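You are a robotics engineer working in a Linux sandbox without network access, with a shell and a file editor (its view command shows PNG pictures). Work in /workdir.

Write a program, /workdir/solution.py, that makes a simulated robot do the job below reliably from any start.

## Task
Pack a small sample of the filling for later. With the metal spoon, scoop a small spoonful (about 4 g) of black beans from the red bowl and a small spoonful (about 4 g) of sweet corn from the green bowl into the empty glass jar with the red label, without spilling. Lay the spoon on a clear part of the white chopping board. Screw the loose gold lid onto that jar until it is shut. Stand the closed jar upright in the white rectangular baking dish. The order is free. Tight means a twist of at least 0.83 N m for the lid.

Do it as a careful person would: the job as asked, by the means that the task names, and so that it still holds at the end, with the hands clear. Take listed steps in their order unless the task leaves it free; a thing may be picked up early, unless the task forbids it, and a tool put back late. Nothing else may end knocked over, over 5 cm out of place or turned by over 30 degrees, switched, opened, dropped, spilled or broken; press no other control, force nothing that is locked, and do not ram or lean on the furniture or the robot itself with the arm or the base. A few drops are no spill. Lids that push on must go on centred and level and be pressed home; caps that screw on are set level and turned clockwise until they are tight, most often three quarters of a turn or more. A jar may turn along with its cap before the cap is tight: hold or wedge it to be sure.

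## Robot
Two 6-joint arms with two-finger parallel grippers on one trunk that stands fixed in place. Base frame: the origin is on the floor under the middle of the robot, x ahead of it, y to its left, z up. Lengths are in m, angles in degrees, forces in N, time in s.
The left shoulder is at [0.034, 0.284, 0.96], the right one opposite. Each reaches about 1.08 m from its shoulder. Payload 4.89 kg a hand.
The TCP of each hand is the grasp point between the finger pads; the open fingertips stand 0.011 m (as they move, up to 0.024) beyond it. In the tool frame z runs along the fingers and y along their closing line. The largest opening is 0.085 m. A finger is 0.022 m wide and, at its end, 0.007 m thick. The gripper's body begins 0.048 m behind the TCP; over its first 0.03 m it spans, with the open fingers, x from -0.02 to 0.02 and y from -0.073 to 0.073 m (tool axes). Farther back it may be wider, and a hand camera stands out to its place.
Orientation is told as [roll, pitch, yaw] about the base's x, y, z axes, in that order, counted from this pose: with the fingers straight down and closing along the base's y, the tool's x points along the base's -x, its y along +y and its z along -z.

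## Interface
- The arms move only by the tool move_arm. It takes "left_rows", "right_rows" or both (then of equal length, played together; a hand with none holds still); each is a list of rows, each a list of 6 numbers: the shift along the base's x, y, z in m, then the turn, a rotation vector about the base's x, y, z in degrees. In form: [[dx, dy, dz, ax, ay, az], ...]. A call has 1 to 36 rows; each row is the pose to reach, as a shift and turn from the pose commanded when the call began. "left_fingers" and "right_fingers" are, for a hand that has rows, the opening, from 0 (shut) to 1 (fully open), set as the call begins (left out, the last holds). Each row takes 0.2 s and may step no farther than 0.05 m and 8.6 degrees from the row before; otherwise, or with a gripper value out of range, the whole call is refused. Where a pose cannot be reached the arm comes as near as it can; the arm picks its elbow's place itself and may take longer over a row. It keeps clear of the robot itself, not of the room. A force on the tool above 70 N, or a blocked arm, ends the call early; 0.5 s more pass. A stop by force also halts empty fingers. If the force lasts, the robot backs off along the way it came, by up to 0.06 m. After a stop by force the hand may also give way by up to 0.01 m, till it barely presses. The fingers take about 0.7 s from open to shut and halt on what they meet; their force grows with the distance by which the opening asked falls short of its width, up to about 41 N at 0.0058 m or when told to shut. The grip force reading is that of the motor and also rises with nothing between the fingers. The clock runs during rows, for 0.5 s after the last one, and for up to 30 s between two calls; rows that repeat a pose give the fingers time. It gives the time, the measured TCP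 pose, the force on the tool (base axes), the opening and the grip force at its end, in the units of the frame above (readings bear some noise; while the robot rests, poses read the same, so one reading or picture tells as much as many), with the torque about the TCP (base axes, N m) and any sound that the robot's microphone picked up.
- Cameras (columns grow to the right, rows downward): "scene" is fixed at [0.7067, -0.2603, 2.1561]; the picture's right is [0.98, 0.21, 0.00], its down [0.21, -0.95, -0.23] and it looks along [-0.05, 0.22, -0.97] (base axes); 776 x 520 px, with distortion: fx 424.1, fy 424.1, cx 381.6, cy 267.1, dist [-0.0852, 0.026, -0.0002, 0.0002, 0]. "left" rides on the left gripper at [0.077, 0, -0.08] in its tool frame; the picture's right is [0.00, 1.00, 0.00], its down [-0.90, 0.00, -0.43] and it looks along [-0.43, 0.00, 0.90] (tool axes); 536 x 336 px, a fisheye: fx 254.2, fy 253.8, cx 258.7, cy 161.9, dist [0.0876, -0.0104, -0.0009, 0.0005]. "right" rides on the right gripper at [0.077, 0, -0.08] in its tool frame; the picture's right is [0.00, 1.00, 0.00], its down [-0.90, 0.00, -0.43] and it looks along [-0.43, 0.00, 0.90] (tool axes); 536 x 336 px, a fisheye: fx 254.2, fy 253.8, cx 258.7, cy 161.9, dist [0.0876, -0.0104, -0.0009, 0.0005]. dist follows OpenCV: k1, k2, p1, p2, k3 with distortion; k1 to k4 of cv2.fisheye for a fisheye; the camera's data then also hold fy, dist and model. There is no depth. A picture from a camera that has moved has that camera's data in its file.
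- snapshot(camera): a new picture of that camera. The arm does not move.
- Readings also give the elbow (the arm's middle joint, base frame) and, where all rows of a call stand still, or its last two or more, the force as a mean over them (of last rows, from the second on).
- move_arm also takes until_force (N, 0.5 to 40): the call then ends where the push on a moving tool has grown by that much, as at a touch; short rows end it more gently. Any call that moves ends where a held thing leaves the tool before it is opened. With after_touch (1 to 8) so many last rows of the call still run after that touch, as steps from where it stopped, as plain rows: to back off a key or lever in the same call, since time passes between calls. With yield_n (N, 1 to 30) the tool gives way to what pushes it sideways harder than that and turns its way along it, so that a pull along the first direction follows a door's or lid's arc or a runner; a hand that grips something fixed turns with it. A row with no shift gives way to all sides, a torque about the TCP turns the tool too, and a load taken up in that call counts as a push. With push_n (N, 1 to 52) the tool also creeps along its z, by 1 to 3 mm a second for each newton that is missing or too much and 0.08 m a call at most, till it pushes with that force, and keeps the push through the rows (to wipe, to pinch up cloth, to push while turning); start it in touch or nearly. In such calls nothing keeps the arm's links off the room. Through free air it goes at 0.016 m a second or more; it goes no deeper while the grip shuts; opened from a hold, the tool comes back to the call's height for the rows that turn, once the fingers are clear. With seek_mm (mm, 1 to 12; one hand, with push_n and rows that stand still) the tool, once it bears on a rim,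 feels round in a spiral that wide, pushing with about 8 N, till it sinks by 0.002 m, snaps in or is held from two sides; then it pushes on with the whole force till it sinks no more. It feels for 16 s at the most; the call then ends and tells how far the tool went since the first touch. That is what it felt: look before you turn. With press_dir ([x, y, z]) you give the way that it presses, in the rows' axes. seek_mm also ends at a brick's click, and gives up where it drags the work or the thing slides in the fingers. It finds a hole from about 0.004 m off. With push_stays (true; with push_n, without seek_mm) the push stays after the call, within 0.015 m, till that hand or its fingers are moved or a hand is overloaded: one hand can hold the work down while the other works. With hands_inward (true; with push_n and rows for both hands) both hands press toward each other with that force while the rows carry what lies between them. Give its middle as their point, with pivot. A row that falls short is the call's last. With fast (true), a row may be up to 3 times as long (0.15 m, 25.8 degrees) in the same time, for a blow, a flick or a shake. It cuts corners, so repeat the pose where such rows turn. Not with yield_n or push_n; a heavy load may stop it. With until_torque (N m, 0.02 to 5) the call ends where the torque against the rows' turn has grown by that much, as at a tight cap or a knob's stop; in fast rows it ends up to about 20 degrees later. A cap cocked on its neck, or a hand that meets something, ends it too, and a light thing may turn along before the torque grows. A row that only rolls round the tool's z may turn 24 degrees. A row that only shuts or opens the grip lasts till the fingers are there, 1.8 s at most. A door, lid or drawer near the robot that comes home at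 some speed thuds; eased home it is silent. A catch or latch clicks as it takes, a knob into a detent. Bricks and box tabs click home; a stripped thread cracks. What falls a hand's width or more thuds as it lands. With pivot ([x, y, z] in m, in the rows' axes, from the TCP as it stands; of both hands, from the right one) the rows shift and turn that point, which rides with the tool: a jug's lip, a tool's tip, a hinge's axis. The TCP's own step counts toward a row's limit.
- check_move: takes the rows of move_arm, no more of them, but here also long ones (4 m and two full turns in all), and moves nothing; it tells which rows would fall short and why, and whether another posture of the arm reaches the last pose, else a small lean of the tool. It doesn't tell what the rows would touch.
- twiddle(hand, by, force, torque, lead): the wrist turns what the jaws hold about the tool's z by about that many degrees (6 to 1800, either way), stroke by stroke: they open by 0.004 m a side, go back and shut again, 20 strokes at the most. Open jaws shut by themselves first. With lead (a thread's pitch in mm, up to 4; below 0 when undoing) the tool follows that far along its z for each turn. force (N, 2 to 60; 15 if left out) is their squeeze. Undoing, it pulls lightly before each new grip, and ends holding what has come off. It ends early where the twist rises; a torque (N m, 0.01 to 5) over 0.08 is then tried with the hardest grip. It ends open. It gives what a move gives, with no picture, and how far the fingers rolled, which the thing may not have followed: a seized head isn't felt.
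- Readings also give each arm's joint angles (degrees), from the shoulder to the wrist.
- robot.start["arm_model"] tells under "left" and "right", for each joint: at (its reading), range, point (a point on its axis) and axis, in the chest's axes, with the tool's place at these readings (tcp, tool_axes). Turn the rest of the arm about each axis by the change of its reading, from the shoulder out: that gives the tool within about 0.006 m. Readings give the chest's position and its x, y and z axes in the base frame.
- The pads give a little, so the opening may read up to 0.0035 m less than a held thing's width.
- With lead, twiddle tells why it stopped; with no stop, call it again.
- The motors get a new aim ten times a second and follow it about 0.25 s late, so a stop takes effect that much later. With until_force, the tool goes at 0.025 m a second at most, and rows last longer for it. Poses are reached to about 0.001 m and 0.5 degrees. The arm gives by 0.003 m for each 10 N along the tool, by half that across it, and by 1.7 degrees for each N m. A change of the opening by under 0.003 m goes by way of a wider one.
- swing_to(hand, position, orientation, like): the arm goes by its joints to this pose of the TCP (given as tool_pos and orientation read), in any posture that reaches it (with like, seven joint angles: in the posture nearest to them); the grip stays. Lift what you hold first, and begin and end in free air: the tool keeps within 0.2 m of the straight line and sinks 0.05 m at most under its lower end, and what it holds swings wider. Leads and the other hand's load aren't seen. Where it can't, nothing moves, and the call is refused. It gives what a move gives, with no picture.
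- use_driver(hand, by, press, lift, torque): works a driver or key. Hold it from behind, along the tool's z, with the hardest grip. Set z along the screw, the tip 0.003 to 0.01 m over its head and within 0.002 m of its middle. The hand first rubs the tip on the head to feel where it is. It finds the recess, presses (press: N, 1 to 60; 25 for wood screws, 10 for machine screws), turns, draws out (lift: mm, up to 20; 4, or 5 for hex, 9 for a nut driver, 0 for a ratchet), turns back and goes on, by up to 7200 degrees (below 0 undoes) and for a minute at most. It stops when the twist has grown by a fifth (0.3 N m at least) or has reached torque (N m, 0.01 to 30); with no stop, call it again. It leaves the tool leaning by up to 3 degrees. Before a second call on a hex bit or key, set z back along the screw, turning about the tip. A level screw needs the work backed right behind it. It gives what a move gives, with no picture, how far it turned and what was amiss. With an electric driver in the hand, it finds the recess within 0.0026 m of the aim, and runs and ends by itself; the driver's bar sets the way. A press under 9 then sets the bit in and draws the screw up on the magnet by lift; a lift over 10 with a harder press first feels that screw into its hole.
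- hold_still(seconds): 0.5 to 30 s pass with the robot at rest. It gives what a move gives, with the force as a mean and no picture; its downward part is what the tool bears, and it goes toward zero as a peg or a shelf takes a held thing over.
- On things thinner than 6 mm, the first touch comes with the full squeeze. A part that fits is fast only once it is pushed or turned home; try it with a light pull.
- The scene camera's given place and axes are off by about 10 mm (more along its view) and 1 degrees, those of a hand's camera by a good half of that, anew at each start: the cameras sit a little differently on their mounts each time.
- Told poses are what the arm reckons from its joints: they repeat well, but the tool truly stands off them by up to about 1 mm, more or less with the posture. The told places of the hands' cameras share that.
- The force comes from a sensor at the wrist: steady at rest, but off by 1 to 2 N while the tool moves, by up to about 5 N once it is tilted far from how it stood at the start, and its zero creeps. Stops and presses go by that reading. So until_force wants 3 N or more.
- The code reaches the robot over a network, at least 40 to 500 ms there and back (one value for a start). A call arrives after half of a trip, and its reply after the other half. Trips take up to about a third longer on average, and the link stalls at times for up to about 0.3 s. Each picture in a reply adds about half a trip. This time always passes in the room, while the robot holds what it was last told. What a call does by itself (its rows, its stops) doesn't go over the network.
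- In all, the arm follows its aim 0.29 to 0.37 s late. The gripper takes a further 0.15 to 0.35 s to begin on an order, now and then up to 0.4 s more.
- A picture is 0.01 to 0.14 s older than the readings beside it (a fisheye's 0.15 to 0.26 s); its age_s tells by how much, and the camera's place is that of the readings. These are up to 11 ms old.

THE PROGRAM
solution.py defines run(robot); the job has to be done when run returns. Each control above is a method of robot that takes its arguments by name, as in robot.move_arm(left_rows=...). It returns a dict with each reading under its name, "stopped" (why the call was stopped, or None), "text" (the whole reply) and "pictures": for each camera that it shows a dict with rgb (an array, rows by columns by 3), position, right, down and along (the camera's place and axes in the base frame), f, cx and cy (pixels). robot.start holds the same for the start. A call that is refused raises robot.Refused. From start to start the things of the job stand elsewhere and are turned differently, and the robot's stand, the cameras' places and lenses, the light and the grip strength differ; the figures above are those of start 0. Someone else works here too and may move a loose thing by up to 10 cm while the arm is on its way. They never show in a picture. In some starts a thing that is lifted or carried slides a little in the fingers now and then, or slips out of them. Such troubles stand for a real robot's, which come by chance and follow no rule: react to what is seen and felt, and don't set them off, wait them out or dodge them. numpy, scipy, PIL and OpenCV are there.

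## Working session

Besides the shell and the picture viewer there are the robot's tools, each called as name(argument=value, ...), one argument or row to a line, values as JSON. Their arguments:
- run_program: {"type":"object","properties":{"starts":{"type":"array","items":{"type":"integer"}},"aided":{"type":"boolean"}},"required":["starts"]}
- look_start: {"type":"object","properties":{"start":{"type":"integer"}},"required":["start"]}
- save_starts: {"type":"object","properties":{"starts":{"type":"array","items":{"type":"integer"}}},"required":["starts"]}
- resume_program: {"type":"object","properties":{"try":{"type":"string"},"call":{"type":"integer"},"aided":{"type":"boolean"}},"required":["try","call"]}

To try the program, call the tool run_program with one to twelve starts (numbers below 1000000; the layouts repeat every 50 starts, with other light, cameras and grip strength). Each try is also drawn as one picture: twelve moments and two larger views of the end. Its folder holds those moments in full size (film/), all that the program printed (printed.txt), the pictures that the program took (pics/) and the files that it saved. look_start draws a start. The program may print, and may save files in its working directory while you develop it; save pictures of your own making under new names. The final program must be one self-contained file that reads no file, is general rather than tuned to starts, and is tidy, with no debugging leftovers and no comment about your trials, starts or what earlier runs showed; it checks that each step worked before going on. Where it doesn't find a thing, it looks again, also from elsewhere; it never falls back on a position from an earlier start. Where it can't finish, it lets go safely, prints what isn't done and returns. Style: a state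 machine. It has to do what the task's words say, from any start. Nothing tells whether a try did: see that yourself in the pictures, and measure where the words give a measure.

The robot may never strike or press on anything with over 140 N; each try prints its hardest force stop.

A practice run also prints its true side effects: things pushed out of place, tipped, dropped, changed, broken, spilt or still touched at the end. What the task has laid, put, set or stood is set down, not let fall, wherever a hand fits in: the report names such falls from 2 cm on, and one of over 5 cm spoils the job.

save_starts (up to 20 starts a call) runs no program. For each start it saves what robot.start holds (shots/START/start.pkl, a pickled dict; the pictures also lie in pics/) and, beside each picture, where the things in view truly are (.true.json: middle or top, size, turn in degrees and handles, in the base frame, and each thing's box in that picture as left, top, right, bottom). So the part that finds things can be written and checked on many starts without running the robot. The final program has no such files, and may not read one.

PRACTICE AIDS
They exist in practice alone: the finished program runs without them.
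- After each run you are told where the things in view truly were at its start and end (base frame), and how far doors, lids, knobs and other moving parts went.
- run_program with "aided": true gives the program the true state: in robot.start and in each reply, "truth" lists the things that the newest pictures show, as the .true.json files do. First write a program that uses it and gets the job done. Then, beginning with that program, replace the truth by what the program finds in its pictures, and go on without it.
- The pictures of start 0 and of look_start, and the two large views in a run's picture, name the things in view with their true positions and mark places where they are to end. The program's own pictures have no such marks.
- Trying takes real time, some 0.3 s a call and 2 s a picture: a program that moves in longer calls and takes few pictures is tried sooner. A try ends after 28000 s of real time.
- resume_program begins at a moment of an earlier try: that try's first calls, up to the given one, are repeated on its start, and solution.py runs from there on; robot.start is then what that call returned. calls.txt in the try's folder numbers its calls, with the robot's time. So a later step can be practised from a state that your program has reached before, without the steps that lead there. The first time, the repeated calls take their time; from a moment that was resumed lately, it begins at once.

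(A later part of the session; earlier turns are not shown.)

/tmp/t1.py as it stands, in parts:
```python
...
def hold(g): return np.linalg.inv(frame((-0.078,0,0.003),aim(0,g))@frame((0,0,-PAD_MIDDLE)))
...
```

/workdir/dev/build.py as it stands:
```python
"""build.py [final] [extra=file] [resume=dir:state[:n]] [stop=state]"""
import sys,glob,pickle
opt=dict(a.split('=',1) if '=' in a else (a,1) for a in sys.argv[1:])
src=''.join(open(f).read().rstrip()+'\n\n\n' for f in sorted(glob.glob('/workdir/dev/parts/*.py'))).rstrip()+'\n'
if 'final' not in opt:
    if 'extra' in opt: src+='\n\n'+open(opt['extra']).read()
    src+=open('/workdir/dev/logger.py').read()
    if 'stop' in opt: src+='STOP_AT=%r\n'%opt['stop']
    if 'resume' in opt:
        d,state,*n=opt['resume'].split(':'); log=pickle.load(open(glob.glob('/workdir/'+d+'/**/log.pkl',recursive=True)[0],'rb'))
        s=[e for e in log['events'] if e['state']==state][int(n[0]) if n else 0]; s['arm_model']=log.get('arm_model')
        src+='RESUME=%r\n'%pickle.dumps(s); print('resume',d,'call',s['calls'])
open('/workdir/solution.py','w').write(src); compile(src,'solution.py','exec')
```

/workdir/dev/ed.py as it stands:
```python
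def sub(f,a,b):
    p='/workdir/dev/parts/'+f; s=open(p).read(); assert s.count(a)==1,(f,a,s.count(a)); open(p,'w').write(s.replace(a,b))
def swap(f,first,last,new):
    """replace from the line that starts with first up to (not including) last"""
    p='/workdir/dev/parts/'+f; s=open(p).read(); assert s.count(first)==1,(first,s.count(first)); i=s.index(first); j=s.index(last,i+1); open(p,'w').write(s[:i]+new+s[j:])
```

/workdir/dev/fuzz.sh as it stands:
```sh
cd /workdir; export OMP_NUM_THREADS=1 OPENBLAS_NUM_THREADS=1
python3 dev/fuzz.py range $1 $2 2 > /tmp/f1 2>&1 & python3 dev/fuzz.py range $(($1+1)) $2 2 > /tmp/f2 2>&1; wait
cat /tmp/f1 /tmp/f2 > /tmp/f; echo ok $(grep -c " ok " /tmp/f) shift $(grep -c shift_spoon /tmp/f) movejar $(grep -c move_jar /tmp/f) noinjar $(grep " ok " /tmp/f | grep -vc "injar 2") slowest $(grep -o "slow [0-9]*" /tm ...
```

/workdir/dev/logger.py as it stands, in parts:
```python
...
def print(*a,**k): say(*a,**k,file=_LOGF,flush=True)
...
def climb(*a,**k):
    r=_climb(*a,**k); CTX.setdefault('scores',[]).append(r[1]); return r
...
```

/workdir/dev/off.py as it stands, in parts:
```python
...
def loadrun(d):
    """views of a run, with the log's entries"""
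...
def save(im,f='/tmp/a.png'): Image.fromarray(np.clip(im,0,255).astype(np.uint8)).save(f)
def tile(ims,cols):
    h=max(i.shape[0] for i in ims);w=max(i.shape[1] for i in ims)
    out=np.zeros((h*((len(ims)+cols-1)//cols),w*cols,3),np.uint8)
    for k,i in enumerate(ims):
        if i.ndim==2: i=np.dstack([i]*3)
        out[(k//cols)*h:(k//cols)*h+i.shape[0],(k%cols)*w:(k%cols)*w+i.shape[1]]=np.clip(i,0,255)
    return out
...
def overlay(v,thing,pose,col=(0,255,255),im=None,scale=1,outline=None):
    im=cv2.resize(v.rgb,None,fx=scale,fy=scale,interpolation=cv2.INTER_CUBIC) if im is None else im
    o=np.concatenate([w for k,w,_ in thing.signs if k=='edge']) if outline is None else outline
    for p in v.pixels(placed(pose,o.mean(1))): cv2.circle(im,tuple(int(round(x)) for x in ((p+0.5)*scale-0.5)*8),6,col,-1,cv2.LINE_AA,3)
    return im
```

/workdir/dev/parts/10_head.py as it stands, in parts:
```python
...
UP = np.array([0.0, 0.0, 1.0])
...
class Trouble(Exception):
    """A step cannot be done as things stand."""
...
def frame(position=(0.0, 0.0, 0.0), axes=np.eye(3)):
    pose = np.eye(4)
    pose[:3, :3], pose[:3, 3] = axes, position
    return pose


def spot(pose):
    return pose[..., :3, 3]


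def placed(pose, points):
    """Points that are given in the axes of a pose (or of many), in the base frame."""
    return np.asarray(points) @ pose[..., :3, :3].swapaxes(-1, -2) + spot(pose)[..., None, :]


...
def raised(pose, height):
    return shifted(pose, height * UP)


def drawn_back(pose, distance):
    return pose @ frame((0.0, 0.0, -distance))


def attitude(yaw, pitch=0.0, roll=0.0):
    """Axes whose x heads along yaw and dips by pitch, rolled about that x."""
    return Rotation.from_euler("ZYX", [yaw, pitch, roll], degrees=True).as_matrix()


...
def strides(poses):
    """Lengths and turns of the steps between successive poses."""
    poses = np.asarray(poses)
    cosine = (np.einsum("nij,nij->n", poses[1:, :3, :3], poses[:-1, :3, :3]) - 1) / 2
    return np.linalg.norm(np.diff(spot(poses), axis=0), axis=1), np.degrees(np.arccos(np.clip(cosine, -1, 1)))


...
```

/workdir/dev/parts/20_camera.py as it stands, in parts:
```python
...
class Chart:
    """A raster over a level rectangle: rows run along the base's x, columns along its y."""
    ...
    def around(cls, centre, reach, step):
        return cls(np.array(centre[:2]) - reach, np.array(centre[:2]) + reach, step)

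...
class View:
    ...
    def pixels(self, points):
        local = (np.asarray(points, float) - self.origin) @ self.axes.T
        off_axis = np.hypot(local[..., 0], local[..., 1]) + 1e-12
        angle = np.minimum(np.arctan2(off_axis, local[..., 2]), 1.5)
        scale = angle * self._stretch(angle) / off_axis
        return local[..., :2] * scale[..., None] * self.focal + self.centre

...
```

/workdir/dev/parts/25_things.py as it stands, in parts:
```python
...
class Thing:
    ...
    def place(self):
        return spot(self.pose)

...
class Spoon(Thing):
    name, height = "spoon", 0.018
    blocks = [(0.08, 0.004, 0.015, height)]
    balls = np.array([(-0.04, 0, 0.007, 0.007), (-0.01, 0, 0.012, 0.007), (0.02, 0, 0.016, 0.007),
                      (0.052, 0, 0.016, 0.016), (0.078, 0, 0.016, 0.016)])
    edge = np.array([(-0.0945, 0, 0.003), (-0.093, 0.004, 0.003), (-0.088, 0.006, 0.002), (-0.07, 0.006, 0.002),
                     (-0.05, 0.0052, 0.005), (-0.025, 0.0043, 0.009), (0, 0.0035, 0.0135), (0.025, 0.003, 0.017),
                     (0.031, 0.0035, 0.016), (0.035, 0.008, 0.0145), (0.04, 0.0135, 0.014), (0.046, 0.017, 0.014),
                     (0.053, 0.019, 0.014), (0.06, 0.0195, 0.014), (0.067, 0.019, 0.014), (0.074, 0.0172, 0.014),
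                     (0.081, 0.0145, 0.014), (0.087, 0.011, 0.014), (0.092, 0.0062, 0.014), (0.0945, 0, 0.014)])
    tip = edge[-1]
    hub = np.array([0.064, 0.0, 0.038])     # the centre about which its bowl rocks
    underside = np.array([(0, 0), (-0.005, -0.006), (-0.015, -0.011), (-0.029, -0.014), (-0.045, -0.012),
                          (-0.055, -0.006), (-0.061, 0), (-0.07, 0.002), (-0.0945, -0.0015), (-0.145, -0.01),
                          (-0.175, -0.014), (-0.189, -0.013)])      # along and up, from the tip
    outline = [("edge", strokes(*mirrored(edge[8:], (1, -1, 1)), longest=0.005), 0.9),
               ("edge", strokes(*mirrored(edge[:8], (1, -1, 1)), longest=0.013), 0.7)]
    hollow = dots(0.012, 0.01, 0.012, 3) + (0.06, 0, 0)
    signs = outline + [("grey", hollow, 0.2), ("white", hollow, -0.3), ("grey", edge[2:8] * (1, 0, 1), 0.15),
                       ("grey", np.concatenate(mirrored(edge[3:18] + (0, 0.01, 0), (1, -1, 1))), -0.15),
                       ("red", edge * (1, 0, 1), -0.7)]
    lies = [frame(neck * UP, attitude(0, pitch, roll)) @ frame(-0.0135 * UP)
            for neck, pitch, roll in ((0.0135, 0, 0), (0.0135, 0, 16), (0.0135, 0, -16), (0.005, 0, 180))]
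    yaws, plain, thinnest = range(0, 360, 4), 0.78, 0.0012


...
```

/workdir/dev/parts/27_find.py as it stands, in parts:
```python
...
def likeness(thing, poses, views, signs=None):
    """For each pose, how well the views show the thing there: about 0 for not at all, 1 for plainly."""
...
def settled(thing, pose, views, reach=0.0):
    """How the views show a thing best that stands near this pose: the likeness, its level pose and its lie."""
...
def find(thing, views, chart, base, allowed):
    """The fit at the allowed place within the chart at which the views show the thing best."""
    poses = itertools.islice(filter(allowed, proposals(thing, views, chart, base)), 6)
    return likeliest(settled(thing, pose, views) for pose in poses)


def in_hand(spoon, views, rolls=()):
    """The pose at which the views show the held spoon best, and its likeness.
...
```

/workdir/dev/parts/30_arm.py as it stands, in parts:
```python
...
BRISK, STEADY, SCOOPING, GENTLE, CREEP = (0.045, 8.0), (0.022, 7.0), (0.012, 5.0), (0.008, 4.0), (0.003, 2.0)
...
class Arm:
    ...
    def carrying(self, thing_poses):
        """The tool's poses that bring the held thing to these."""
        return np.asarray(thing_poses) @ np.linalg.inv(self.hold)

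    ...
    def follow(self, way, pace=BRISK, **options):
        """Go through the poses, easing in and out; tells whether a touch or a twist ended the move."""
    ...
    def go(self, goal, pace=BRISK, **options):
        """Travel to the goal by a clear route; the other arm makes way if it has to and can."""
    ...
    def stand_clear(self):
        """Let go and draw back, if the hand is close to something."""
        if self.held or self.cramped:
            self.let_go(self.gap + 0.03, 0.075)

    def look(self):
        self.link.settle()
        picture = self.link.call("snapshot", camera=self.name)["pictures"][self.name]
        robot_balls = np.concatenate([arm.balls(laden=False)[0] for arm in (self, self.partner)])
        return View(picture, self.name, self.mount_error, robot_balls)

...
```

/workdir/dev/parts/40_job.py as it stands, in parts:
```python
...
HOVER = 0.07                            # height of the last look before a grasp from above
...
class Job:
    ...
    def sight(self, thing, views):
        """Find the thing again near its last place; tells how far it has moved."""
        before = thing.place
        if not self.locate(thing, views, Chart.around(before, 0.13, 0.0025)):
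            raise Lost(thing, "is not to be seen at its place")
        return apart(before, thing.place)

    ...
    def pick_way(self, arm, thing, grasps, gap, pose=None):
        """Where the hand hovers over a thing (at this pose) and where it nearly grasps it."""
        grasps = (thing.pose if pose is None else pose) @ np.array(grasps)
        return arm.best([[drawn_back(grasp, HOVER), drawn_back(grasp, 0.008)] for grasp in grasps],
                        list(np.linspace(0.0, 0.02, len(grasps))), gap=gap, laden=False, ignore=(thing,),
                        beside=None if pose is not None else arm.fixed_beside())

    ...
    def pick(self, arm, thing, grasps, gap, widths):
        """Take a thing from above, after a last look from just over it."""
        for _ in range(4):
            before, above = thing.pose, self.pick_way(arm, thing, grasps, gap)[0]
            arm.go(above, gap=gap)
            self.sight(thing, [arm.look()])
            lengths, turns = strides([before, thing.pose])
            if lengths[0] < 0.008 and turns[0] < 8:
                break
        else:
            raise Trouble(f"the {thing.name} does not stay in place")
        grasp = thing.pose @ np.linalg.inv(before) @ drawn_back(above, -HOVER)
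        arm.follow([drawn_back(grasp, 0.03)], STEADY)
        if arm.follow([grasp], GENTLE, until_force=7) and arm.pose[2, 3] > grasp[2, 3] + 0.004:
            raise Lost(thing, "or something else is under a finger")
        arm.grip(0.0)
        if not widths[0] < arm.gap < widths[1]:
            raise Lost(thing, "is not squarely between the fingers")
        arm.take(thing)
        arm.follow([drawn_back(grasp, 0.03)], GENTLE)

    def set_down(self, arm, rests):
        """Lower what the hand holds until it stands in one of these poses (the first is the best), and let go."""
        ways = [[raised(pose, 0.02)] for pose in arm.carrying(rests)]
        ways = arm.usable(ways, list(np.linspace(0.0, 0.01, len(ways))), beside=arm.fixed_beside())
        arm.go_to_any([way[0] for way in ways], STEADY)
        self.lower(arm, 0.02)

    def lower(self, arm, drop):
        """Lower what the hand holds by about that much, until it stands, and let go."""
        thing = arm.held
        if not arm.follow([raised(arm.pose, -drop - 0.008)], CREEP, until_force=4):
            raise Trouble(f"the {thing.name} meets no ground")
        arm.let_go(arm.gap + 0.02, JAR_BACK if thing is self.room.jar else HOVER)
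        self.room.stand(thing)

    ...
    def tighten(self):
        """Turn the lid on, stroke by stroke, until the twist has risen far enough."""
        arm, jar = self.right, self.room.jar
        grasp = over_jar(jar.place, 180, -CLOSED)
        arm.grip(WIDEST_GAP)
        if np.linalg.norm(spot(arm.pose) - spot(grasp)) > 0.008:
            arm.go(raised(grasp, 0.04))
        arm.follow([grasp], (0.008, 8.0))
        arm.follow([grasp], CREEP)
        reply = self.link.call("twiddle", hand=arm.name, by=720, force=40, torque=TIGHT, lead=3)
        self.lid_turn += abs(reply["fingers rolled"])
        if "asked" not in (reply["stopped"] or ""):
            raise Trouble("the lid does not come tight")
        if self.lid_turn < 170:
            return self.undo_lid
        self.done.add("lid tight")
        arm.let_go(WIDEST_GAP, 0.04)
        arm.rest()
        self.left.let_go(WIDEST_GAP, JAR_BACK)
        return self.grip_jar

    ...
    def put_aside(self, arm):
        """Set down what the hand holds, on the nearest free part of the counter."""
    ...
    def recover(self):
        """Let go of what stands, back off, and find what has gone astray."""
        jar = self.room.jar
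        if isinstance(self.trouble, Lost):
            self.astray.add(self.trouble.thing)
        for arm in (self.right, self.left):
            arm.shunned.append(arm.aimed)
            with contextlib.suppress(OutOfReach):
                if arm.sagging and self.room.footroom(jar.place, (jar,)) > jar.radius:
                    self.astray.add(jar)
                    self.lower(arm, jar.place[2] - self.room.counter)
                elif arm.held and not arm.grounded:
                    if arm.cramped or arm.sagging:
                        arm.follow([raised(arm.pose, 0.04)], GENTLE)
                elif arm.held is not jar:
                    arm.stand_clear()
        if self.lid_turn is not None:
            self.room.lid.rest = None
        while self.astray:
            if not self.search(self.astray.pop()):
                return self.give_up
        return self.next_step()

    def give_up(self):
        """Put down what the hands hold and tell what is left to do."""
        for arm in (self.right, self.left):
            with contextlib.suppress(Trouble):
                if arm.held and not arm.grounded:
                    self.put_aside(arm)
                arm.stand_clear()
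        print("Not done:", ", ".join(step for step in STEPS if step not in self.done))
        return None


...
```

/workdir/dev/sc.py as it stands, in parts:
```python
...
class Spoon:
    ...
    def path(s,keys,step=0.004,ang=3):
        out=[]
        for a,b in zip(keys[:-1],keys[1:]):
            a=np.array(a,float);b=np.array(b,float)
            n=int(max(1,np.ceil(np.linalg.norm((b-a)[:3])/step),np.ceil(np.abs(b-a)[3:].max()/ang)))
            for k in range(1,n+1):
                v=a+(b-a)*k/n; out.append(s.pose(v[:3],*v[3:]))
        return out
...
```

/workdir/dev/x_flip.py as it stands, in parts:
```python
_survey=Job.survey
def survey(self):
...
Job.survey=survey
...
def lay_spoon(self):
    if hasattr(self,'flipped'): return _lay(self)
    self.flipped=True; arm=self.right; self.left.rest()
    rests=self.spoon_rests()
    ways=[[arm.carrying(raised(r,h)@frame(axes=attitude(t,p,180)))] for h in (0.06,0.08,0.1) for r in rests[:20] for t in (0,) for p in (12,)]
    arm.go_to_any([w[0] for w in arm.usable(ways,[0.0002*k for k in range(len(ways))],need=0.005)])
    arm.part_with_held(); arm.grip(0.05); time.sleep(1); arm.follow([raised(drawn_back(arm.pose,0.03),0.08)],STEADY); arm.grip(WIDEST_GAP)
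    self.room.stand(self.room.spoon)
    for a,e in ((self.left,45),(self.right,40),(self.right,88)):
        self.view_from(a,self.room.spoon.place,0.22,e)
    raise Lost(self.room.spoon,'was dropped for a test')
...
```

View /tmp/a.png

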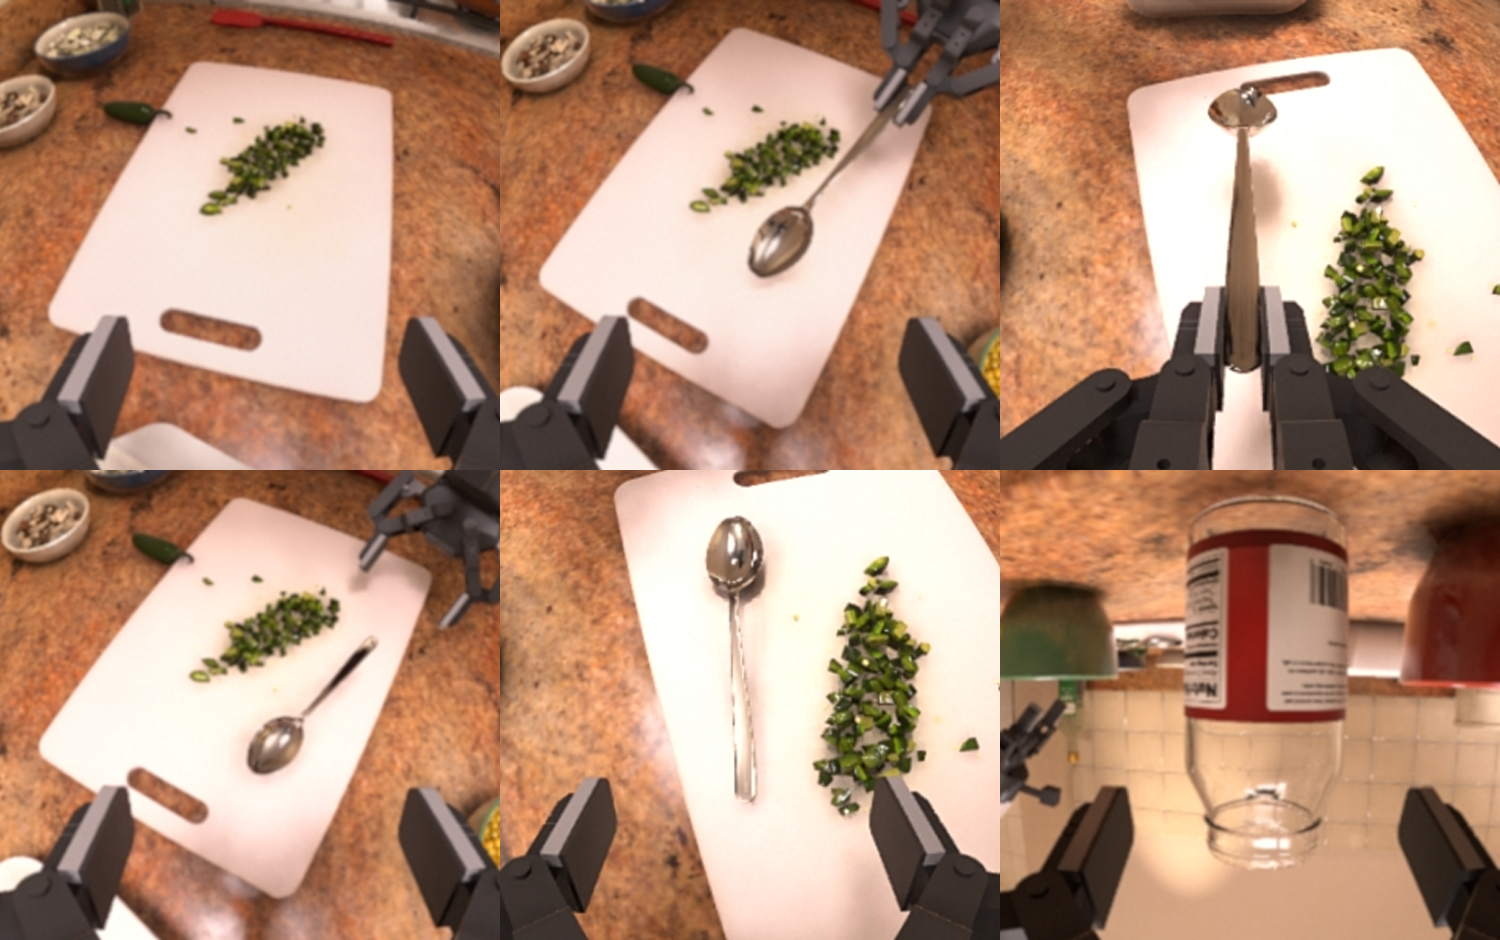

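```bash
cd /workdir && python3 - <<'E'
s=open('dev/x_flip.py').read()
s=s.replace("ways=[[arm.carrying(raised(r,h)@frame(axes=attitude(t,p,180)))] for h in (0.06,0.08,0.1) for r in rests[:20] for t in (0,) for p in (12,)]","ways=[[arm.carrying(raised(r,h)@frame(axes=attitude(t,p,ro)))] for h,p in ((0.08,35),(0.1,30),(0.13,25),(0.16,25)) for r in rests[:10] for t in (0,-30,30) for ro in (180,160,-160)]")
s=s.replace("0.0002*k","0.0001*k")
open('dev/x_flip.py','w').write(s)
E
python3 dev/build.py extra=dev/x_flip.py resume=runs/027_start50:lay_spoon:0 stop=hold_jar
```

```text
resume runs/027_start50 call 32
```

resume_program(
  try="runs/027_start50",
  call=32,
  aided=true,
)

```text
start 50: the program ran to its end; ended at 206 s after 51 calls; force stops 0; side effects: none; picture: runs/028_start50/film.png
truly, at the start (base frame, m): spoon middle [0.528, 0.421, 0.919], turned 85.0 degrees; bean bowl middle [0.582, 0.153, 0.947], turned -169.0 degrees; sauce jar middle [0.566, 0.024, 0.989], turned 94.0 degrees; corn bowl middle [0.667, -0.171, 0.946], turned 27.0 degrees; chopping board top [0.96, -0.27, 0.919], turned -88.0 degrees; dish top [0.941, 0.169, 0.916], turned 78.0 degrees; lid middle [0.6, -0.3, 0.917], turned -90.0 degrees
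truly, at the end (base frame, m): spoon middle [0.881, -0.23, 0.928], turned 77.0 degrees; bean bowl middle [0.58, 0.153, 0.947], turned -168.0 degrees; sauce jar middle [0.566, 0.024, 0.989], turned 94.0 degrees; corn bowl middle [0.667, -0.171, 0.946], turned 27.0 degrees; chopping board top [0.96, -0.27, 0.919], turned -88.0 degrees; dish top [0.941, 0.169, 0.916], turned 78.0 degrees; jalapeno piece middle [0.906, -0.318, 0.922], turned -93.0 degrees; jalapeno piece middle [0.912, -0.331, 0.923], turned -91.0 degrees; jalapeno piece middle [0.906, -0.31, 0.922], turned -85.0 degrees; jalapeno piece middle [0.921, -0.312, 0.928], turned -113.0 degrees; jalapeno piece middle [0.915, -0.338, 0.922], turned -91.0 degrees; jalapeno piece middle [0.916, -0.296, 0.928], turned -124.0 degrees; jalapeno piece middle [0.915, -0.313, 0.922], turned -88.0 degrees; jalapeno piece middle [0.924, -0.32, 0.926], turned -82.0 degrees; jalapeno piece middle [0.933, -0.315, 0.932], turned -87.0 degrees; jalapeno piece middle [0.922, -0.303, 0.926], turned -78.0 degrees
truly, parts that move: top drawer unit drawer slides from 0 (shut) to 475 (open) mm: 0 at the start, 0 to 0 on the way, 0 at the end
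['beans in the jar', 'corn in the jar', 'spoon on the board']
```

```bash
cd /workdir; cat runs/028_start50/log.txt | cut -c1-200 | head -50; cat runs/028_start50/trace.txt | cut -c1-220 | head -14
```

```text
== lay_spoon t=85 call=32
  94 SHORT right miss [ 0. -1.  5.] at [0.7046, 0.1489, 1.0411] [41.7, -66.0, 44.4] q [17.2, 46.6, 0.0, 75.6, 166.9, 25.4, -25.8] ["right joints allow a turn about the tool's z of: [200.0, -150.0]", '
  99 SHORT right miss [-1.  1. -4.] at [0.7035, 0.121, 1.1252] [42.2, -65.2, 43.9] q [15.1, 38.3, 0.0, 75.5, 154.2, 24.0, -29.8] ["right joints allow a turn about the tool's z of: [200.0, -140.0]", 't
lay_spoon: the spoon was dropped for a test
== recover t=114 call=43
  117 locate spoon True views [3] best 1.11 rest 1.11 1.08 1.08 [0.6896 0.1836] 89 err [ 0.6 -0.4] lie [2]
== pick_spoon t=117 call=45
  129 locate spoon True views [4] best 0.99 rest 0.98 0.98 0.98 [0.6886 0.1786] 93 err [-0.4 -5.4] lie [3]
  133 stop [move_arm] stopped in row 4 (left hand): the force on the tool changed by as much L [0.6887 0.1789 0.9596] [-0.3  0.9  1.3] R [ 0.3897 -0.4799  1.24  ] [-0.1  0.  -0.2]
pick_spoon: the spoon or something else is under a finger
== recover t=133 call=50
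  138 locate spoon True views [5] best 0.95 rest 0.95 0.95 0.88 [0.6888 0.1801] 93 err [-0.2 -3.9] lie [3]
== pick_spoon t=138 call=54
  142 locate spoon True views [6] best 1.01 rest 1.01 0.99 0.97 [0.6889 0.1831] 93 err [-0.1 -0.9] lie [3]
== pass_spoon t=150 call=60
  159 held spoon off [ 0.4  0.2 -1. ] tilt 163 gap 0.0068
  159 refit roll -180 0.84 views [7, 8] shift [ 1.6  0.7 -1.5] turn [ 0.  -3.1  0.7] err [0.7 0.5 0.3]
== lay_spoon t=167 call=68
  174 locate board True views [9] best 1.16 rest 1.16 1.16 0.79 [ 0.9596 -0.2525] 92 err [-0.4 17.5] lie [0]
  191 held spoon off [0.1 0.1 0.5] tilt 23 gap 0.0124
  191 locate board True views [10] best 1.14 rest 1.14 1.14 0.79 [ 0.9596 -0.2525] 92 err [-0.4 17.5] lie [0]
  191 refit roll -2 1.15 views [10, 11] shift [ 0.5 -1.4 -2.2] turn [-1.4 -0.4  0.2] err [ 1.1 -1.  -2.6]
  206 locate spoon True views [12, 13] best 1.10 rest 1.10 1.06 1.06 [ 0.8821 -0.2308] 77 err [ 1.1 -0.8] lie [0]
== hold_jar t=206 call=83
end t=206
33 88.3 lay_spoon left 12 row [-0.2973  0.2551  0.1373  0.     -0.     -0.    ] {} -> [0.3904, 0.4801, 1.2394] [0.3, -15.1, -85.0] F [-0.6, 0.0, -0.2] [0.02, -0.07, 0.0] gap 0.0852 0.1 
34 94.0 lay_spoon right 23 row [   0.0059    0.0328    0.0023    8.0119 -145.7746   66.9535] {} -> [0.7046, 0.1489, 1.0411] [41.7, -66.0, 44.4] F [-0.2, -0.6, -0.7] [0.03, -0.01, -0.04] gap 0.0124 39.9 
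35 95.5 lay_spoon right 1 row [0. 0. 0. 0. 0. 0.] {'right_fingers': 0.5882352941176471} -> [0.705, 0.1489, 1.04] [41.8, -65.5, 44.3] F [-0.2, -0.9, -0.2] [0.06, -0.02, -0.03] gap 0.0504 0.0 
36 98.6 lay_spoon right 7 row [-0.0006 -0.0285  0.0893 -0.      0.      0.    ] {} -> [0.7035, 0.121, 1.1252] [42.2, -65.2, 43.9] F [-0.3, -0.8, -0.8] [0.13, -0.02, -0.04] gap 0.0504 0.0 
37 100.1 lay_spoon right 1 row [0. 0. 0. 0. 0. 0.] {'right_fingers': 1.0} -> [0.7035, 0.121, 1.1252] [42.2, -65.2, 43.9] F [-0.8, -1.0, -0.5] [0.08, -0.05, -0.1] gap 0.0852 0.0 
38 105.7 lay_spoon left 24 row [  0.3423  -0.1351  -0.2807   8.6623 100.5445 129.529 ] {} -> [0.7331, 0.3446, 0.9586] [-0.4, 60.1, 74.4] F [1.2, 0.9, 0.4] [0.08, 0.11, -0.16] gap 0.0852 0.1 
40 111.6 lay_spoon right 22 row [  0.0273  -0.0103  -0.1515 -20.7433 138.1077 -68.8071] {} -> [0.7311, 0.1106, 0.9741] [0.4, 52.8, -74.9] F [-0.2, -0.4, -0.8] [0.13, -0.02, -0.05] gap 0.0852 0.0 
42 114.5 lay_spoon right 7 row [ -0.0307   0.0558   0.0568 -35.6304  -4.3852 -14.3718] {} -> [0.7005, 0.1664, 1.0314] [-0.3, 17.0, -90.1] F [-0.9, 0.2, -0.1] [-0.03, -0.13, -0.04] gap 0.0852 0.1 
44 117.2 recover left 6 row [ 0.0022  0.0083  0.1699 24.2106 -6.2449  0.3414] {} -> [0.7346, 0.3536, 1.1291] [-0.1, 35.1, 75.2] F [0.2, 0.6, -0.3] [-0.04, 0.03, -0.04] gap 0.0852 0.0 
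46 123.3 pick_spoon right 20 row [ -0.3106  -0.6464   0.2089   0.      -0.     -15.    ] {} -> [0.3898, -0.48, 1.2397] [0.0, 17.1, -104.8] F [-0.5, 0.4, 0.0] [-0.07, -0.05, -0.02] gap 0.0852 0.1 
47 128.9 pick_spoon left 24 row [  -0.0451   -0.17     -0.123    -9.546   -51.3943 -164.3963] {'left_fingers': 0.4235294117647058} -> [0.6897, 0.1832, 1.0063] [0.3, -0.2, -96.9] F [0.0, 0.2, 1.0] [-0.04, 0.0, 0.01] gap 0
49 131.5 pick_spoon left 4 row [-0.0011 -0.0046 -0.0403  0.2246  0.2822  4.1495] {} -> [0.6889, 0.1789, 0.9655] [-0.1, -0.2, -92.6] F [-0.1, 0.2, -0.4] [-0.03, -0.02, 0.02] gap 0.0364 0.1 
50 133.0 pick_spoon left 6 row [-0.0003 -0.0003 -0.0295  0.1951 -0.1092 -0.1498] {'until_force': 7} -> [0.6887, 0.1789, 0.9596] [-0.3, -0.3, -92.7] F [-0.3, 0.9, 1.3] [-0.12, -0.05, 0.01] gap 0.0364 0.1 stopped in row 4 
51 134.5 recover left 1 row [0. 0. 0. 0. 0. 0.] {'left_fingers': 0.7811764705882352} -> [0.6887, 0.1788, 0.9598] [-0.2, 0.2, -92.7] F [-0.4, 0.3, 1.0] [-0.03, -0.08, 0.01] gap 0.0664 0.1 
```

```bash
cd /workdir && cat > /tmp/t78.py <<'E'
import sys; sys.path.insert(0,'/workdir/dev')
exec(open('/workdir/dev/off.py').read())
vs,log=loadrun('/workdir/runs/028_start50')
sp=Spoon()
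print([t for t in vs[2].log['truth'] if t['name']=='spoon'])
base=frame((0.689,0.184,0.91),attitude(93))
best=[]
for roll in (160,170,180,190,200):
  for pitch in (-5,0,5):
    p=base@frame(0.005*UP,attitude(0,pitch,roll))@frame(-0.0135*UP)
    q,s=climb(lambda P:likeness(sp,P,vs[:5]),p,np.diag([0.002,0.002,0.002,5,2,2]),3)
    best.append((s,q))
best.sort(key=lambda b:-b[0])
for s,q in best[:4]: print('%.2f'%s,placed(q,[(0,0,0.0135)])[0],Rotation.from_matrix(q[:3,:3]).as_euler('ZYX',True).round(1),placed(q,[(0,0,0.009)])[0])
q=best[0][1]
ims=[]
for v in vs[:6]:
    im=overlay(v,sp,q,scale=3); c=(v.pixels(spot(q))*3).astype(int); im=np.pad(im,((300,300),(300,300),(0,0)))[c[1]+50:c[1]+550,c[0]+50:c[0]+550]; ims.append(im)
save(tile(ims,3))
E
python3 /tmp/t78.py
```

```text
[{'name': 'spoon', 'centre': [0.689, 0.184, 0.92], 'size': [0.189, 0.039, 0.018], 'yaw': 93.0, 'tilt': 177, 'foot_top_z': [0.907, 0.932], 'handles': [[0.69, 0.158, 0.921]]}]
1.07 [0.6893 0.1835 0.9139] [  90.3    4.1 -158.6] [0.6909 0.1838 0.9181]
1.07 [0.6893 0.1833 0.9139] [  90.2    4.  -158.8] [0.691  0.1836 0.918 ]
1.07 [0.6893 0.1834 0.9141] [  90.3    3.9 -157.7] [0.691  0.1837 0.9182]
1.07 [0.6896 0.1834 0.9139] [  90.6    4.2 -161.1] [0.691  0.1837 0.9182]
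```

View /tmp/a.png

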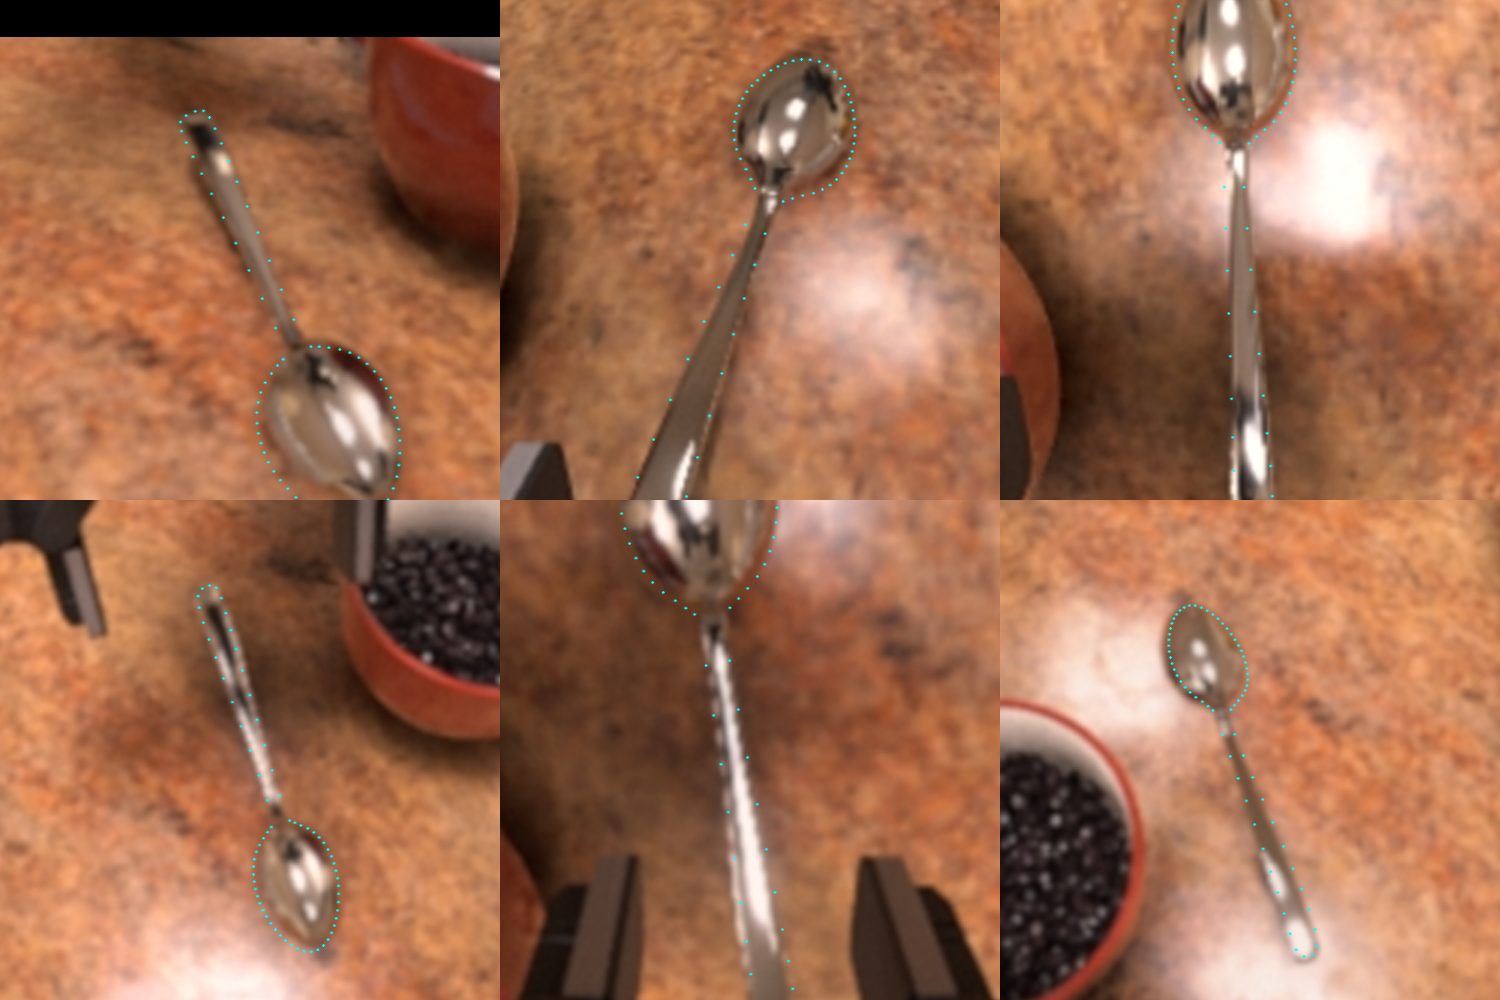

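```bash
cd /workdir && sed -i 's/(0.005, 0, 180))\]/(0.0055, 3, 180))]/' dev/parts/25_things.py && cat > /tmp/t79.py <<'E'
import sys; sys.path.insert(0,'/workdir/dev')
exec(open('/workdir/dev/off.py').read())
sp=Spoon(); L=list(sp.lies)
def per(pose,views):
    out=[]
    for l in L:
        sp.lies=[l]; out.append(settled(sp,pose,views,0.0045).likeness)
    return ' '.join('%.2f'%x for x in out)+' best %d'%np.argmax(np.array(out)-[0,.02,.02,.02])
vs,log=loadrun('/workdir/runs/028_start50')
base=frame((0.689,0.184,0.91),attitude(93))
for ks in ([0],[1],[2],[3],[4],[5],[6],[3,4],[5,6],[0,4],[1,4]): print('down',ks,per(base,[vs[k] for k in ks]))
class C: pass
def hand(d,a,b):
    s=Spoon(); c=C(); c.pose,c.hold=a.log['left']['pose'],a.log['left']['hold']; s.carrier=c
    r=[in_hand(s,[a,b])[1]]
    down=c.hold[2,2]>0
    c.hold=c.hold@np.linalg.inv(L[3] if down else np.linalg.inv(L[3])); r.append(in_hand(s,[a,b])[1])
    print('   hand',d,'as thought %.2f flipped %.2f'%tuple(r))
hand('down',vs[7],vs[8])
for d in sys.argv[1:]:
    vs,log=loadrun(d)
    for k,v in enumerate(vs):
        if v.tag=='pick_spoon' and k+1<len(vs):
            p=vs[k+1].log['belief']['spoon'] if not vs[k+1].log['left']['held'] else None
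            sp.lies=[L[0]]; p=find(sp,[v],Chart.around(spot(v.log['belief']['spoon']),0.13,0.0025),v.log['counter'],lambda p:True).rest
            print(d[5:],k,per(p,[v]))
            if vs[k+1].tag=='pass_spoon': hand(d,vs[k+1],vs[k+2])
            if k>13: break
E
timeout 550 python3 /tmp/t79.py runs/026_* runs/025_* runs/024_start6[01] runs/023_start5[1369]
```

```text
down [0] 0.94 0.94 0.93 1.09 best 3
down [1] 0.61 0.69 0.74 1.01 best 3
down [2] 0.95 1.03 0.99 1.18 best 3
down [3] 1.08 1.06 1.13 1.13 best 2
down [4] 0.91 0.96 0.89 1.08 best 3
down [5] 0.88 0.86 0.88 1.00 best 3
down [6] 0.97 0.98 0.96 1.13 best 3
down [3, 4] 0.89 0.92 0.90 1.08 best 3
down [5, 6] 0.93 0.93 0.92 1.09 best 3
down [0, 4] 0.75 0.82 0.79 1.06 best 3
down [1, 4] 0.72 0.78 0.74 0.98 best 3
   hand down as thought 0.84 flipped 0.97
026_start58 10 1.22 1.11 1.05 0.95 best 0
   hand runs/026_start58 as thought 0.91 flipped 0.87
026_start64 10 0.99 0.87 0.90 0.74 best 0
026_start64 12 0.76 0.81 0.69 0.58 best 1
026_start64 14 0.75 0.81 0.66 0.61 best 1
025_start110 10 1.11 0.92 0.91 0.82 best 0
   hand runs/025_start110 as thought 0.93 flipped 0.92
025_start110 44 1.12 1.07 1.26 0.93 best 2
   hand runs/025_start110 as thought 0.94 flipped 0.94
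025_start58 10 1.23 1.06 1.05 0.86 best 0
   hand runs/025_start58 as thought 0.90 flipped 0.89
025_start64 10 0.98 0.84 0.90 0.77 best 0
025_start64 12 0.94 0.86 1.03 0.76 best 2
   hand runs/025_start64 as thought 0.80 flipped 0.70
025_start69 10 1.29 1.09 1.17 0.99 best 0
025_start69 12 0.90 0.93 0.90 0.75 best 1
   hand runs/025_start69 as thought 0.94 flipped 0.77
024_start60 10 1.11 0.96 0.92 0.83 best 0
   hand runs/024_start60 as thought 0.74 flipped 0.68
024_start61 10 1.12 1.01 1.02 0.83 best 0
   hand runs/024_start61 as thought 0.94 flipped 0.88
023_start51 10 0.97 0.82 0.86 0.83 best 0
   hand runs/023_start51 as thought 1.02 flipped 1.01
023_start53 10 1.17 1.00 1.02 0.86 best 0
   hand runs/023_start53 as thought 0.93 flipped 0.88
023_start56 18 0.97 0.86 0.85 0.79 best 0
   hand runs/023_start56 as thought 1.00 flipped 0.95
023_start59 10 1.23 1.06 1.11 0.87 best 0
   hand runs/023_start59 as thought 0.99 flipped 0.89
```

```bash
cd /workdir && cat > /tmp/e2.py <<'E'
exec(open('/workdir/dev/ed.py').read())
swap('40_job.py','''        for _ in range(4):
            before, above = thing.pose''','''        arm.follow([drawn_back(grasp, 0.03)], STEADY)''','''        above = self.pick_way(arm, thing, grasps, gap)[0]
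        for _ in range(4):
            arm.go(above, gap=gap)
            self.sight(thing, [arm.look()])
            above = self.pick_way(arm, thing, grasps, gap)[0]
            lengths, turns = strides([arm.pose, above])
            if lengths[0] < 0.008 and turns[0] < 8:
                break
        else:
            raise Trouble(f"the {thing.name} does not stay in place")
        grasp = drawn_back(above, -HOVER)
''')
sub('40_job.py','''        return arm.best([[drawn_back(grasp, HOVER), drawn_back(grasp, 0.008)] for grasp in grasps],
                        list(np.linspace(0.0, 0.02, len(grasps))), gap=gap, laden=False, ignore=(thing,),
''','''        return arm.best([[drawn_back(grasp, back) for back in (HOVER, 0.025, 0.008)] for grasp in grasps],
                        list(np.linspace(0.0, 0.02, len(grasps))), gap=gap, laden=False, ignore=(thing,),
''')
sub('40_job.py','''        ways = [[raised(pose, 0.02)] for pose in arm.carrying(rests)]
''','''        ways = [[raised(arm.carrying(rest), 0.02)] for rest in rests]
''')
sub('40_job.py','''abs(reply["fingers rolled"])''','''abs(reply.get("fingers rolled", 0.0))''')
swap('40_job.py','''        for arm in (self.right, self.left):
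            with contextlib.suppress(Trouble):
                if arm.held and not arm.grounded:
                    self.put_aside(arm)''','''        print("Not done''','''        for arm in (self.right, self.left):
            with contextlib.suppress(Trouble):
                if arm.held and not arm.grounded:
                    self.put_aside(arm)
            with contextlib.suppress(Trouble):
                if arm.held and not arm.grounded:
                    self.lower(arm, arm.held.place[2] - self.room.counter)
                arm.stand_clear()
''')
E
python3 /tmp/e2.py && timeout 300 sh dev/fuzz.sh 100 124 && python3 dev/build.py
```

```text
ok 24 shift 1 movejar 1 noinjar 0 slowest slow 2
```

run_program(
  starts=[58,64,117,112],
)

```text
start 58: the program ran to its end; ended at 488 s after 177 calls; force stops 0; side effects: none; picture: runs/029_start58/film.png
truly, at the start (base frame, m): spoon middle [0.612, 0.396, 0.919], turned 83.0 degrees; bean bowl middle [0.476, 0.431, 0.947], turned 141.0 degrees; sauce jar middle [0.438, -0.142, 0.989], turned 100.0 degrees; corn bowl middle [0.596, -0.052, 0.946], turned -107.0 degrees; chopping board top [0.86, -0.22, 0.919], turned -88.0 degrees; dish top [0.86, 0.218, 0.916], turned 163.0 degrees; lid middle [0.5, -0.25, 0.917], turned -90.0 degrees
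truly, at the end (base frame, m): spoon middle [0.782, -0.195, 0.928], turned 78.0 degrees; bean bowl middle [0.476, 0.431, 0.947], turned 141.0 degrees; sauce jar middle [0.865, 0.237, 0.995], turned 15.0 degrees; corn bowl middle [0.596, -0.052, 0.946], turned -107.0 degrees; chopping board top [0.86, -0.22, 0.919], turned -88.0 degrees; dish top [0.86, 0.218, 0.916], turned 163.0 degrees; lid middle [0.865, 0.237, 1.07], turned 5.0 degrees; jalapeno piece middle [0.887, -0.14, 0.923], turned -90.0 degrees; baking dish middle [0.86, 0.218, 0.94], turned 163.0 degrees; jalapeno piece middle [0.845, -0.199, 0.922], turned -90.0 degrees; jalapeno piece middle [0.833, -0.204, 0.922], turned -88.0 degrees; jalapeno piece middle [0.844, -0.208, 0.925], turned -76.0 degrees; jalapeno piece middle [0.836, -0.214, 0.927], turned -91.0 degrees; chopping board middle [0.86, -0.2, 0.914], turned -88.0 degrees; jalapeno piece middle [0.837, -0.221, 0.922], turned -89.0 degrees; jalapeno piece middle [0.826, -0.223, 0.922], turned -94.0 degrees
truly, parts that move: top drawer unit drawer slides from 0 (shut) to 475 (open) mm: 0 at the start, 0 to 0 on the way, 0 at the end; second drawer unit drawer slides from 0 (shut) to 475 (open) mm: 0 at the start, 0 to 0 on the way, 0 at the end; gas range front left knob turns from 0 (shut) to 160 (open) degrees: 0 at the start, 0 to 0 on the way, 0 at the end; dial turns from 0 (shut) to 355 (open) degrees: 0 at the start, 0 to 0 on the way, 0 at the end
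['beans in the jar', 'corn in the jar', 'jar in the dish', 'lid tight', 'spoon on the board']

start 64: the program ran to its end; ended at 608 s after 209 calls; force stops 0; side effects: none; picture: runs/029_start64/film.png
truly, at the start (base frame, m): spoon middle [0.609, 0.36, 0.919], turned 155.0 degrees; bean bowl middle [0.688, 0.215, 0.947], turned -8.0 degrees; sauce jar middle [0.651, -0.151, 0.989], turned -123.0 degrees; corn bowl middle [0.731, -0.292, 0.946], turned -170.0 degrees; chopping board top [0.96, -0.27, 0.919], turned -88.0 degrees; dish top [0.978, 0.208, 0.916], turned -10.0 degrees; lid middle [0.6, -0.3, 0.917], turned -90.0 degrees
truly, at the end (base frame, m): spoon middle [0.881, -0.233, 0.928], turned 77.0 degrees; bean bowl middle [0.688, 0.215, 0.947], turned -8.0 degrees; sauce jar middle [0.94, 0.233, 0.995], turned 174.0 degrees; corn bowl middle [0.731, -0.292, 0.946], turned -170.0 degrees; chopping board top [0.96, -0.27, 0.919], turned -88.0 degrees; dish top [0.978, 0.208, 0.916], turned -10.0 degrees; lid middle [0.94, 0.233, 1.071], turned 20.0 degrees; baking dish middle [0.978, 0.208, 0.94], turned -10.0 degrees; jalapeno piece middle [0.987, -0.19, 0.923], turned -90.0 degrees; jalapeno piece middle [0.978, -0.203, 0.921], turned -82.0 degrees; jalapeno piece middle [0.972, -0.207, 0.922], turned -92.0 degrees; jalapeno piece middle [0.987, -0.209, 0.924], turned -90.0 degrees; jalapeno piece middle [0.95, -0.228, 0.928], turned -99.0 degrees; jalapeno piece middle [0.958, -0.221, 0.922], turned -89.0 degrees; jalapeno piece middle [0.974, -0.226, 0.929], turned -86.0 degrees; jalapeno piece middle [0.968, -0.223, 0.923], turned -90.0 degrees
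truly, parts that move: top drawer unit drawer slides from 0 (shut) to 475 (open) mm: 0 at the start, 0 to 0 on the way, 0 at the end; dial turns from 0 (shut) to 355 (open) degrees: 0 at the start, 0 to 0 on the way, 0 at the end; second drawer unit drawer slides from 0 (shut) to 475 (open) mm: 0 at the start, 0 to 0 on the way, 0 at the end
['beans in the jar', 'corn in the jar', 'jar in the dish', 'lid tight', 'spoon on the board']

start 117: the program ran to its end; ended at 384 s after 146 calls; force stops 0; side effects: none; picture: runs/029_start117/film.png
truly, at the start (base frame, m): spoon middle [0.555, 0.416, 0.919], turned -65.0 degrees; bean bowl middle [0.533, 0.121, 0.947], turned -75.0 degrees; sauce jar middle [0.613, -0.234, 0.989], turned 4.0 degrees; corn bowl middle [0.582, -0.114, 0.946], turned 96.0 degrees; chopping board top [0.86, -0.27, 0.919], turned -88.0 degrees; dish top [0.821, 0.186, 0.916], turned -19.0 degrees; lid middle [0.5, -0.3, 0.917], turned -90.0 degrees
truly, at the end (base frame, m): spoon middle [0.781, -0.228, 0.928], turned 77.0 degrees; bean bowl middle [0.533, 0.121, 0.947], turned -75.0 degrees; sauce jar middle [0.828, 0.205, 0.995], turned -65.0 degrees; corn bowl middle [0.582, -0.114, 0.946], turned 96.0 degrees; chopping board top [0.86, -0.27, 0.919], turned -88.0 degrees; dish top [0.821, 0.186, 0.916], turned -19.0 degrees; lid middle [0.828, 0.205, 1.07], turned 20.0 degrees; baking dish middle [0.821, 0.186, 0.94], turned -19.0 degrees; jalapeno piece middle [0.887, -0.19, 0.923], turned -90.0 degrees; jalapeno piece middle [0.872, -0.207, 0.922], turned -92.0 degrees; jalapeno piece middle [0.85, -0.228, 0.928], turned -99.0 degrees; jalapeno piece middle [0.858, -0.221, 0.922], turned -89.0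 degrees; jalapeno piece middle [0.887, -0.209, 0.924], turned -90.0 degrees; jalapeno piece middle [0.874, -0.226, 0.929], turned -86.0 degrees; jalapeno piece middle [0.868, -0.223, 0.923], turned -90.0 degrees; jalapeno piece middle [0.877, -0.22, 0.922], turned -90.0 degrees
truly, parts that move: dial turns from 0 (shut) to 355 (open) degrees: 0 at the start, 0 to 0 on the way, 0 at the end
['beans in the jar', 'corn in the jar', 'jar in the dish', 'lid tight', 'spoon on the board']

start 112: the program ran to its end; ended at 41 s after 18 calls; force stops 0; side effects: none; picture: runs/029_start112/film.png
truly, at the start (base frame, m): spoon middle [0.554, 0.508, 0.919], turned -72.0 degrees; bean bowl middle [0.629, 0.311, 0.947], turned -85.0 degrees; sauce jar middle [0.554, 0.035, 0.989], turned -101.0 degrees; corn bowl middle [0.648, -0.135, 0.946], turned 56.0 degrees; chopping board top [0.91, -0.27, 0.919], turned -88.0 degrees; dish top [0.825, 0.285, 0.916], turned -90.0 degrees; lid middle [0.55, -0.3, 0.917], turned -90.0 degrees
truly, at the end (base frame, m): spoon middle [0.554, 0.508, 0.919], turned -72.0 degrees; bean bowl middle [0.629, 0.311, 0.947], turned -85.0 degrees; sauce jar middle [0.554, 0.035, 0.989], turned -101.0 degrees; corn bowl middle [0.648, -0.135, 0.946], turned 56.0 degrees; chopping board top [0.91, -0.27, 0.919], turned -88.0 degrees; dish top [0.825, 0.285, 0.916], turned -90.0 degrees; lid middle [0.55, -0.3, 0.917], turned -90.0 degrees; baking dish middle [0.825, 0.285, 0.94], turned -90.0 degrees; jalapeno piece middle [0.866, -0.296, 0.928], turned -124.0 degrees; jalapeno piece middle [0.856, -0.318, 0.922], turned -93.0 degrees; jalapeno piece middle [0.865, -0.313, 0.922], turned -89.0 degrees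; jalapeno piece middle [0.871, -0.311, 0.928], turned -113.0 degrees; jalapeno piece middle [0.876, -0.287, 0.927], turned -87.0 degrees; jalapeno piece middle [0.872, -0.303, 0.926], turned -80.0 degrees; jalapeno piece middle [0.862, -0.331, 0.923], turned -91.0 degrees; jalapeno piece middle [0.886, -0.264, 0.927], turned -90.0 degrees
truly, parts that move: top drawer unit drawer slides from 0 (shut) to 475 (open) mm: 0 at the start, 0 to 0 on the way, 0 at the end
[]
```

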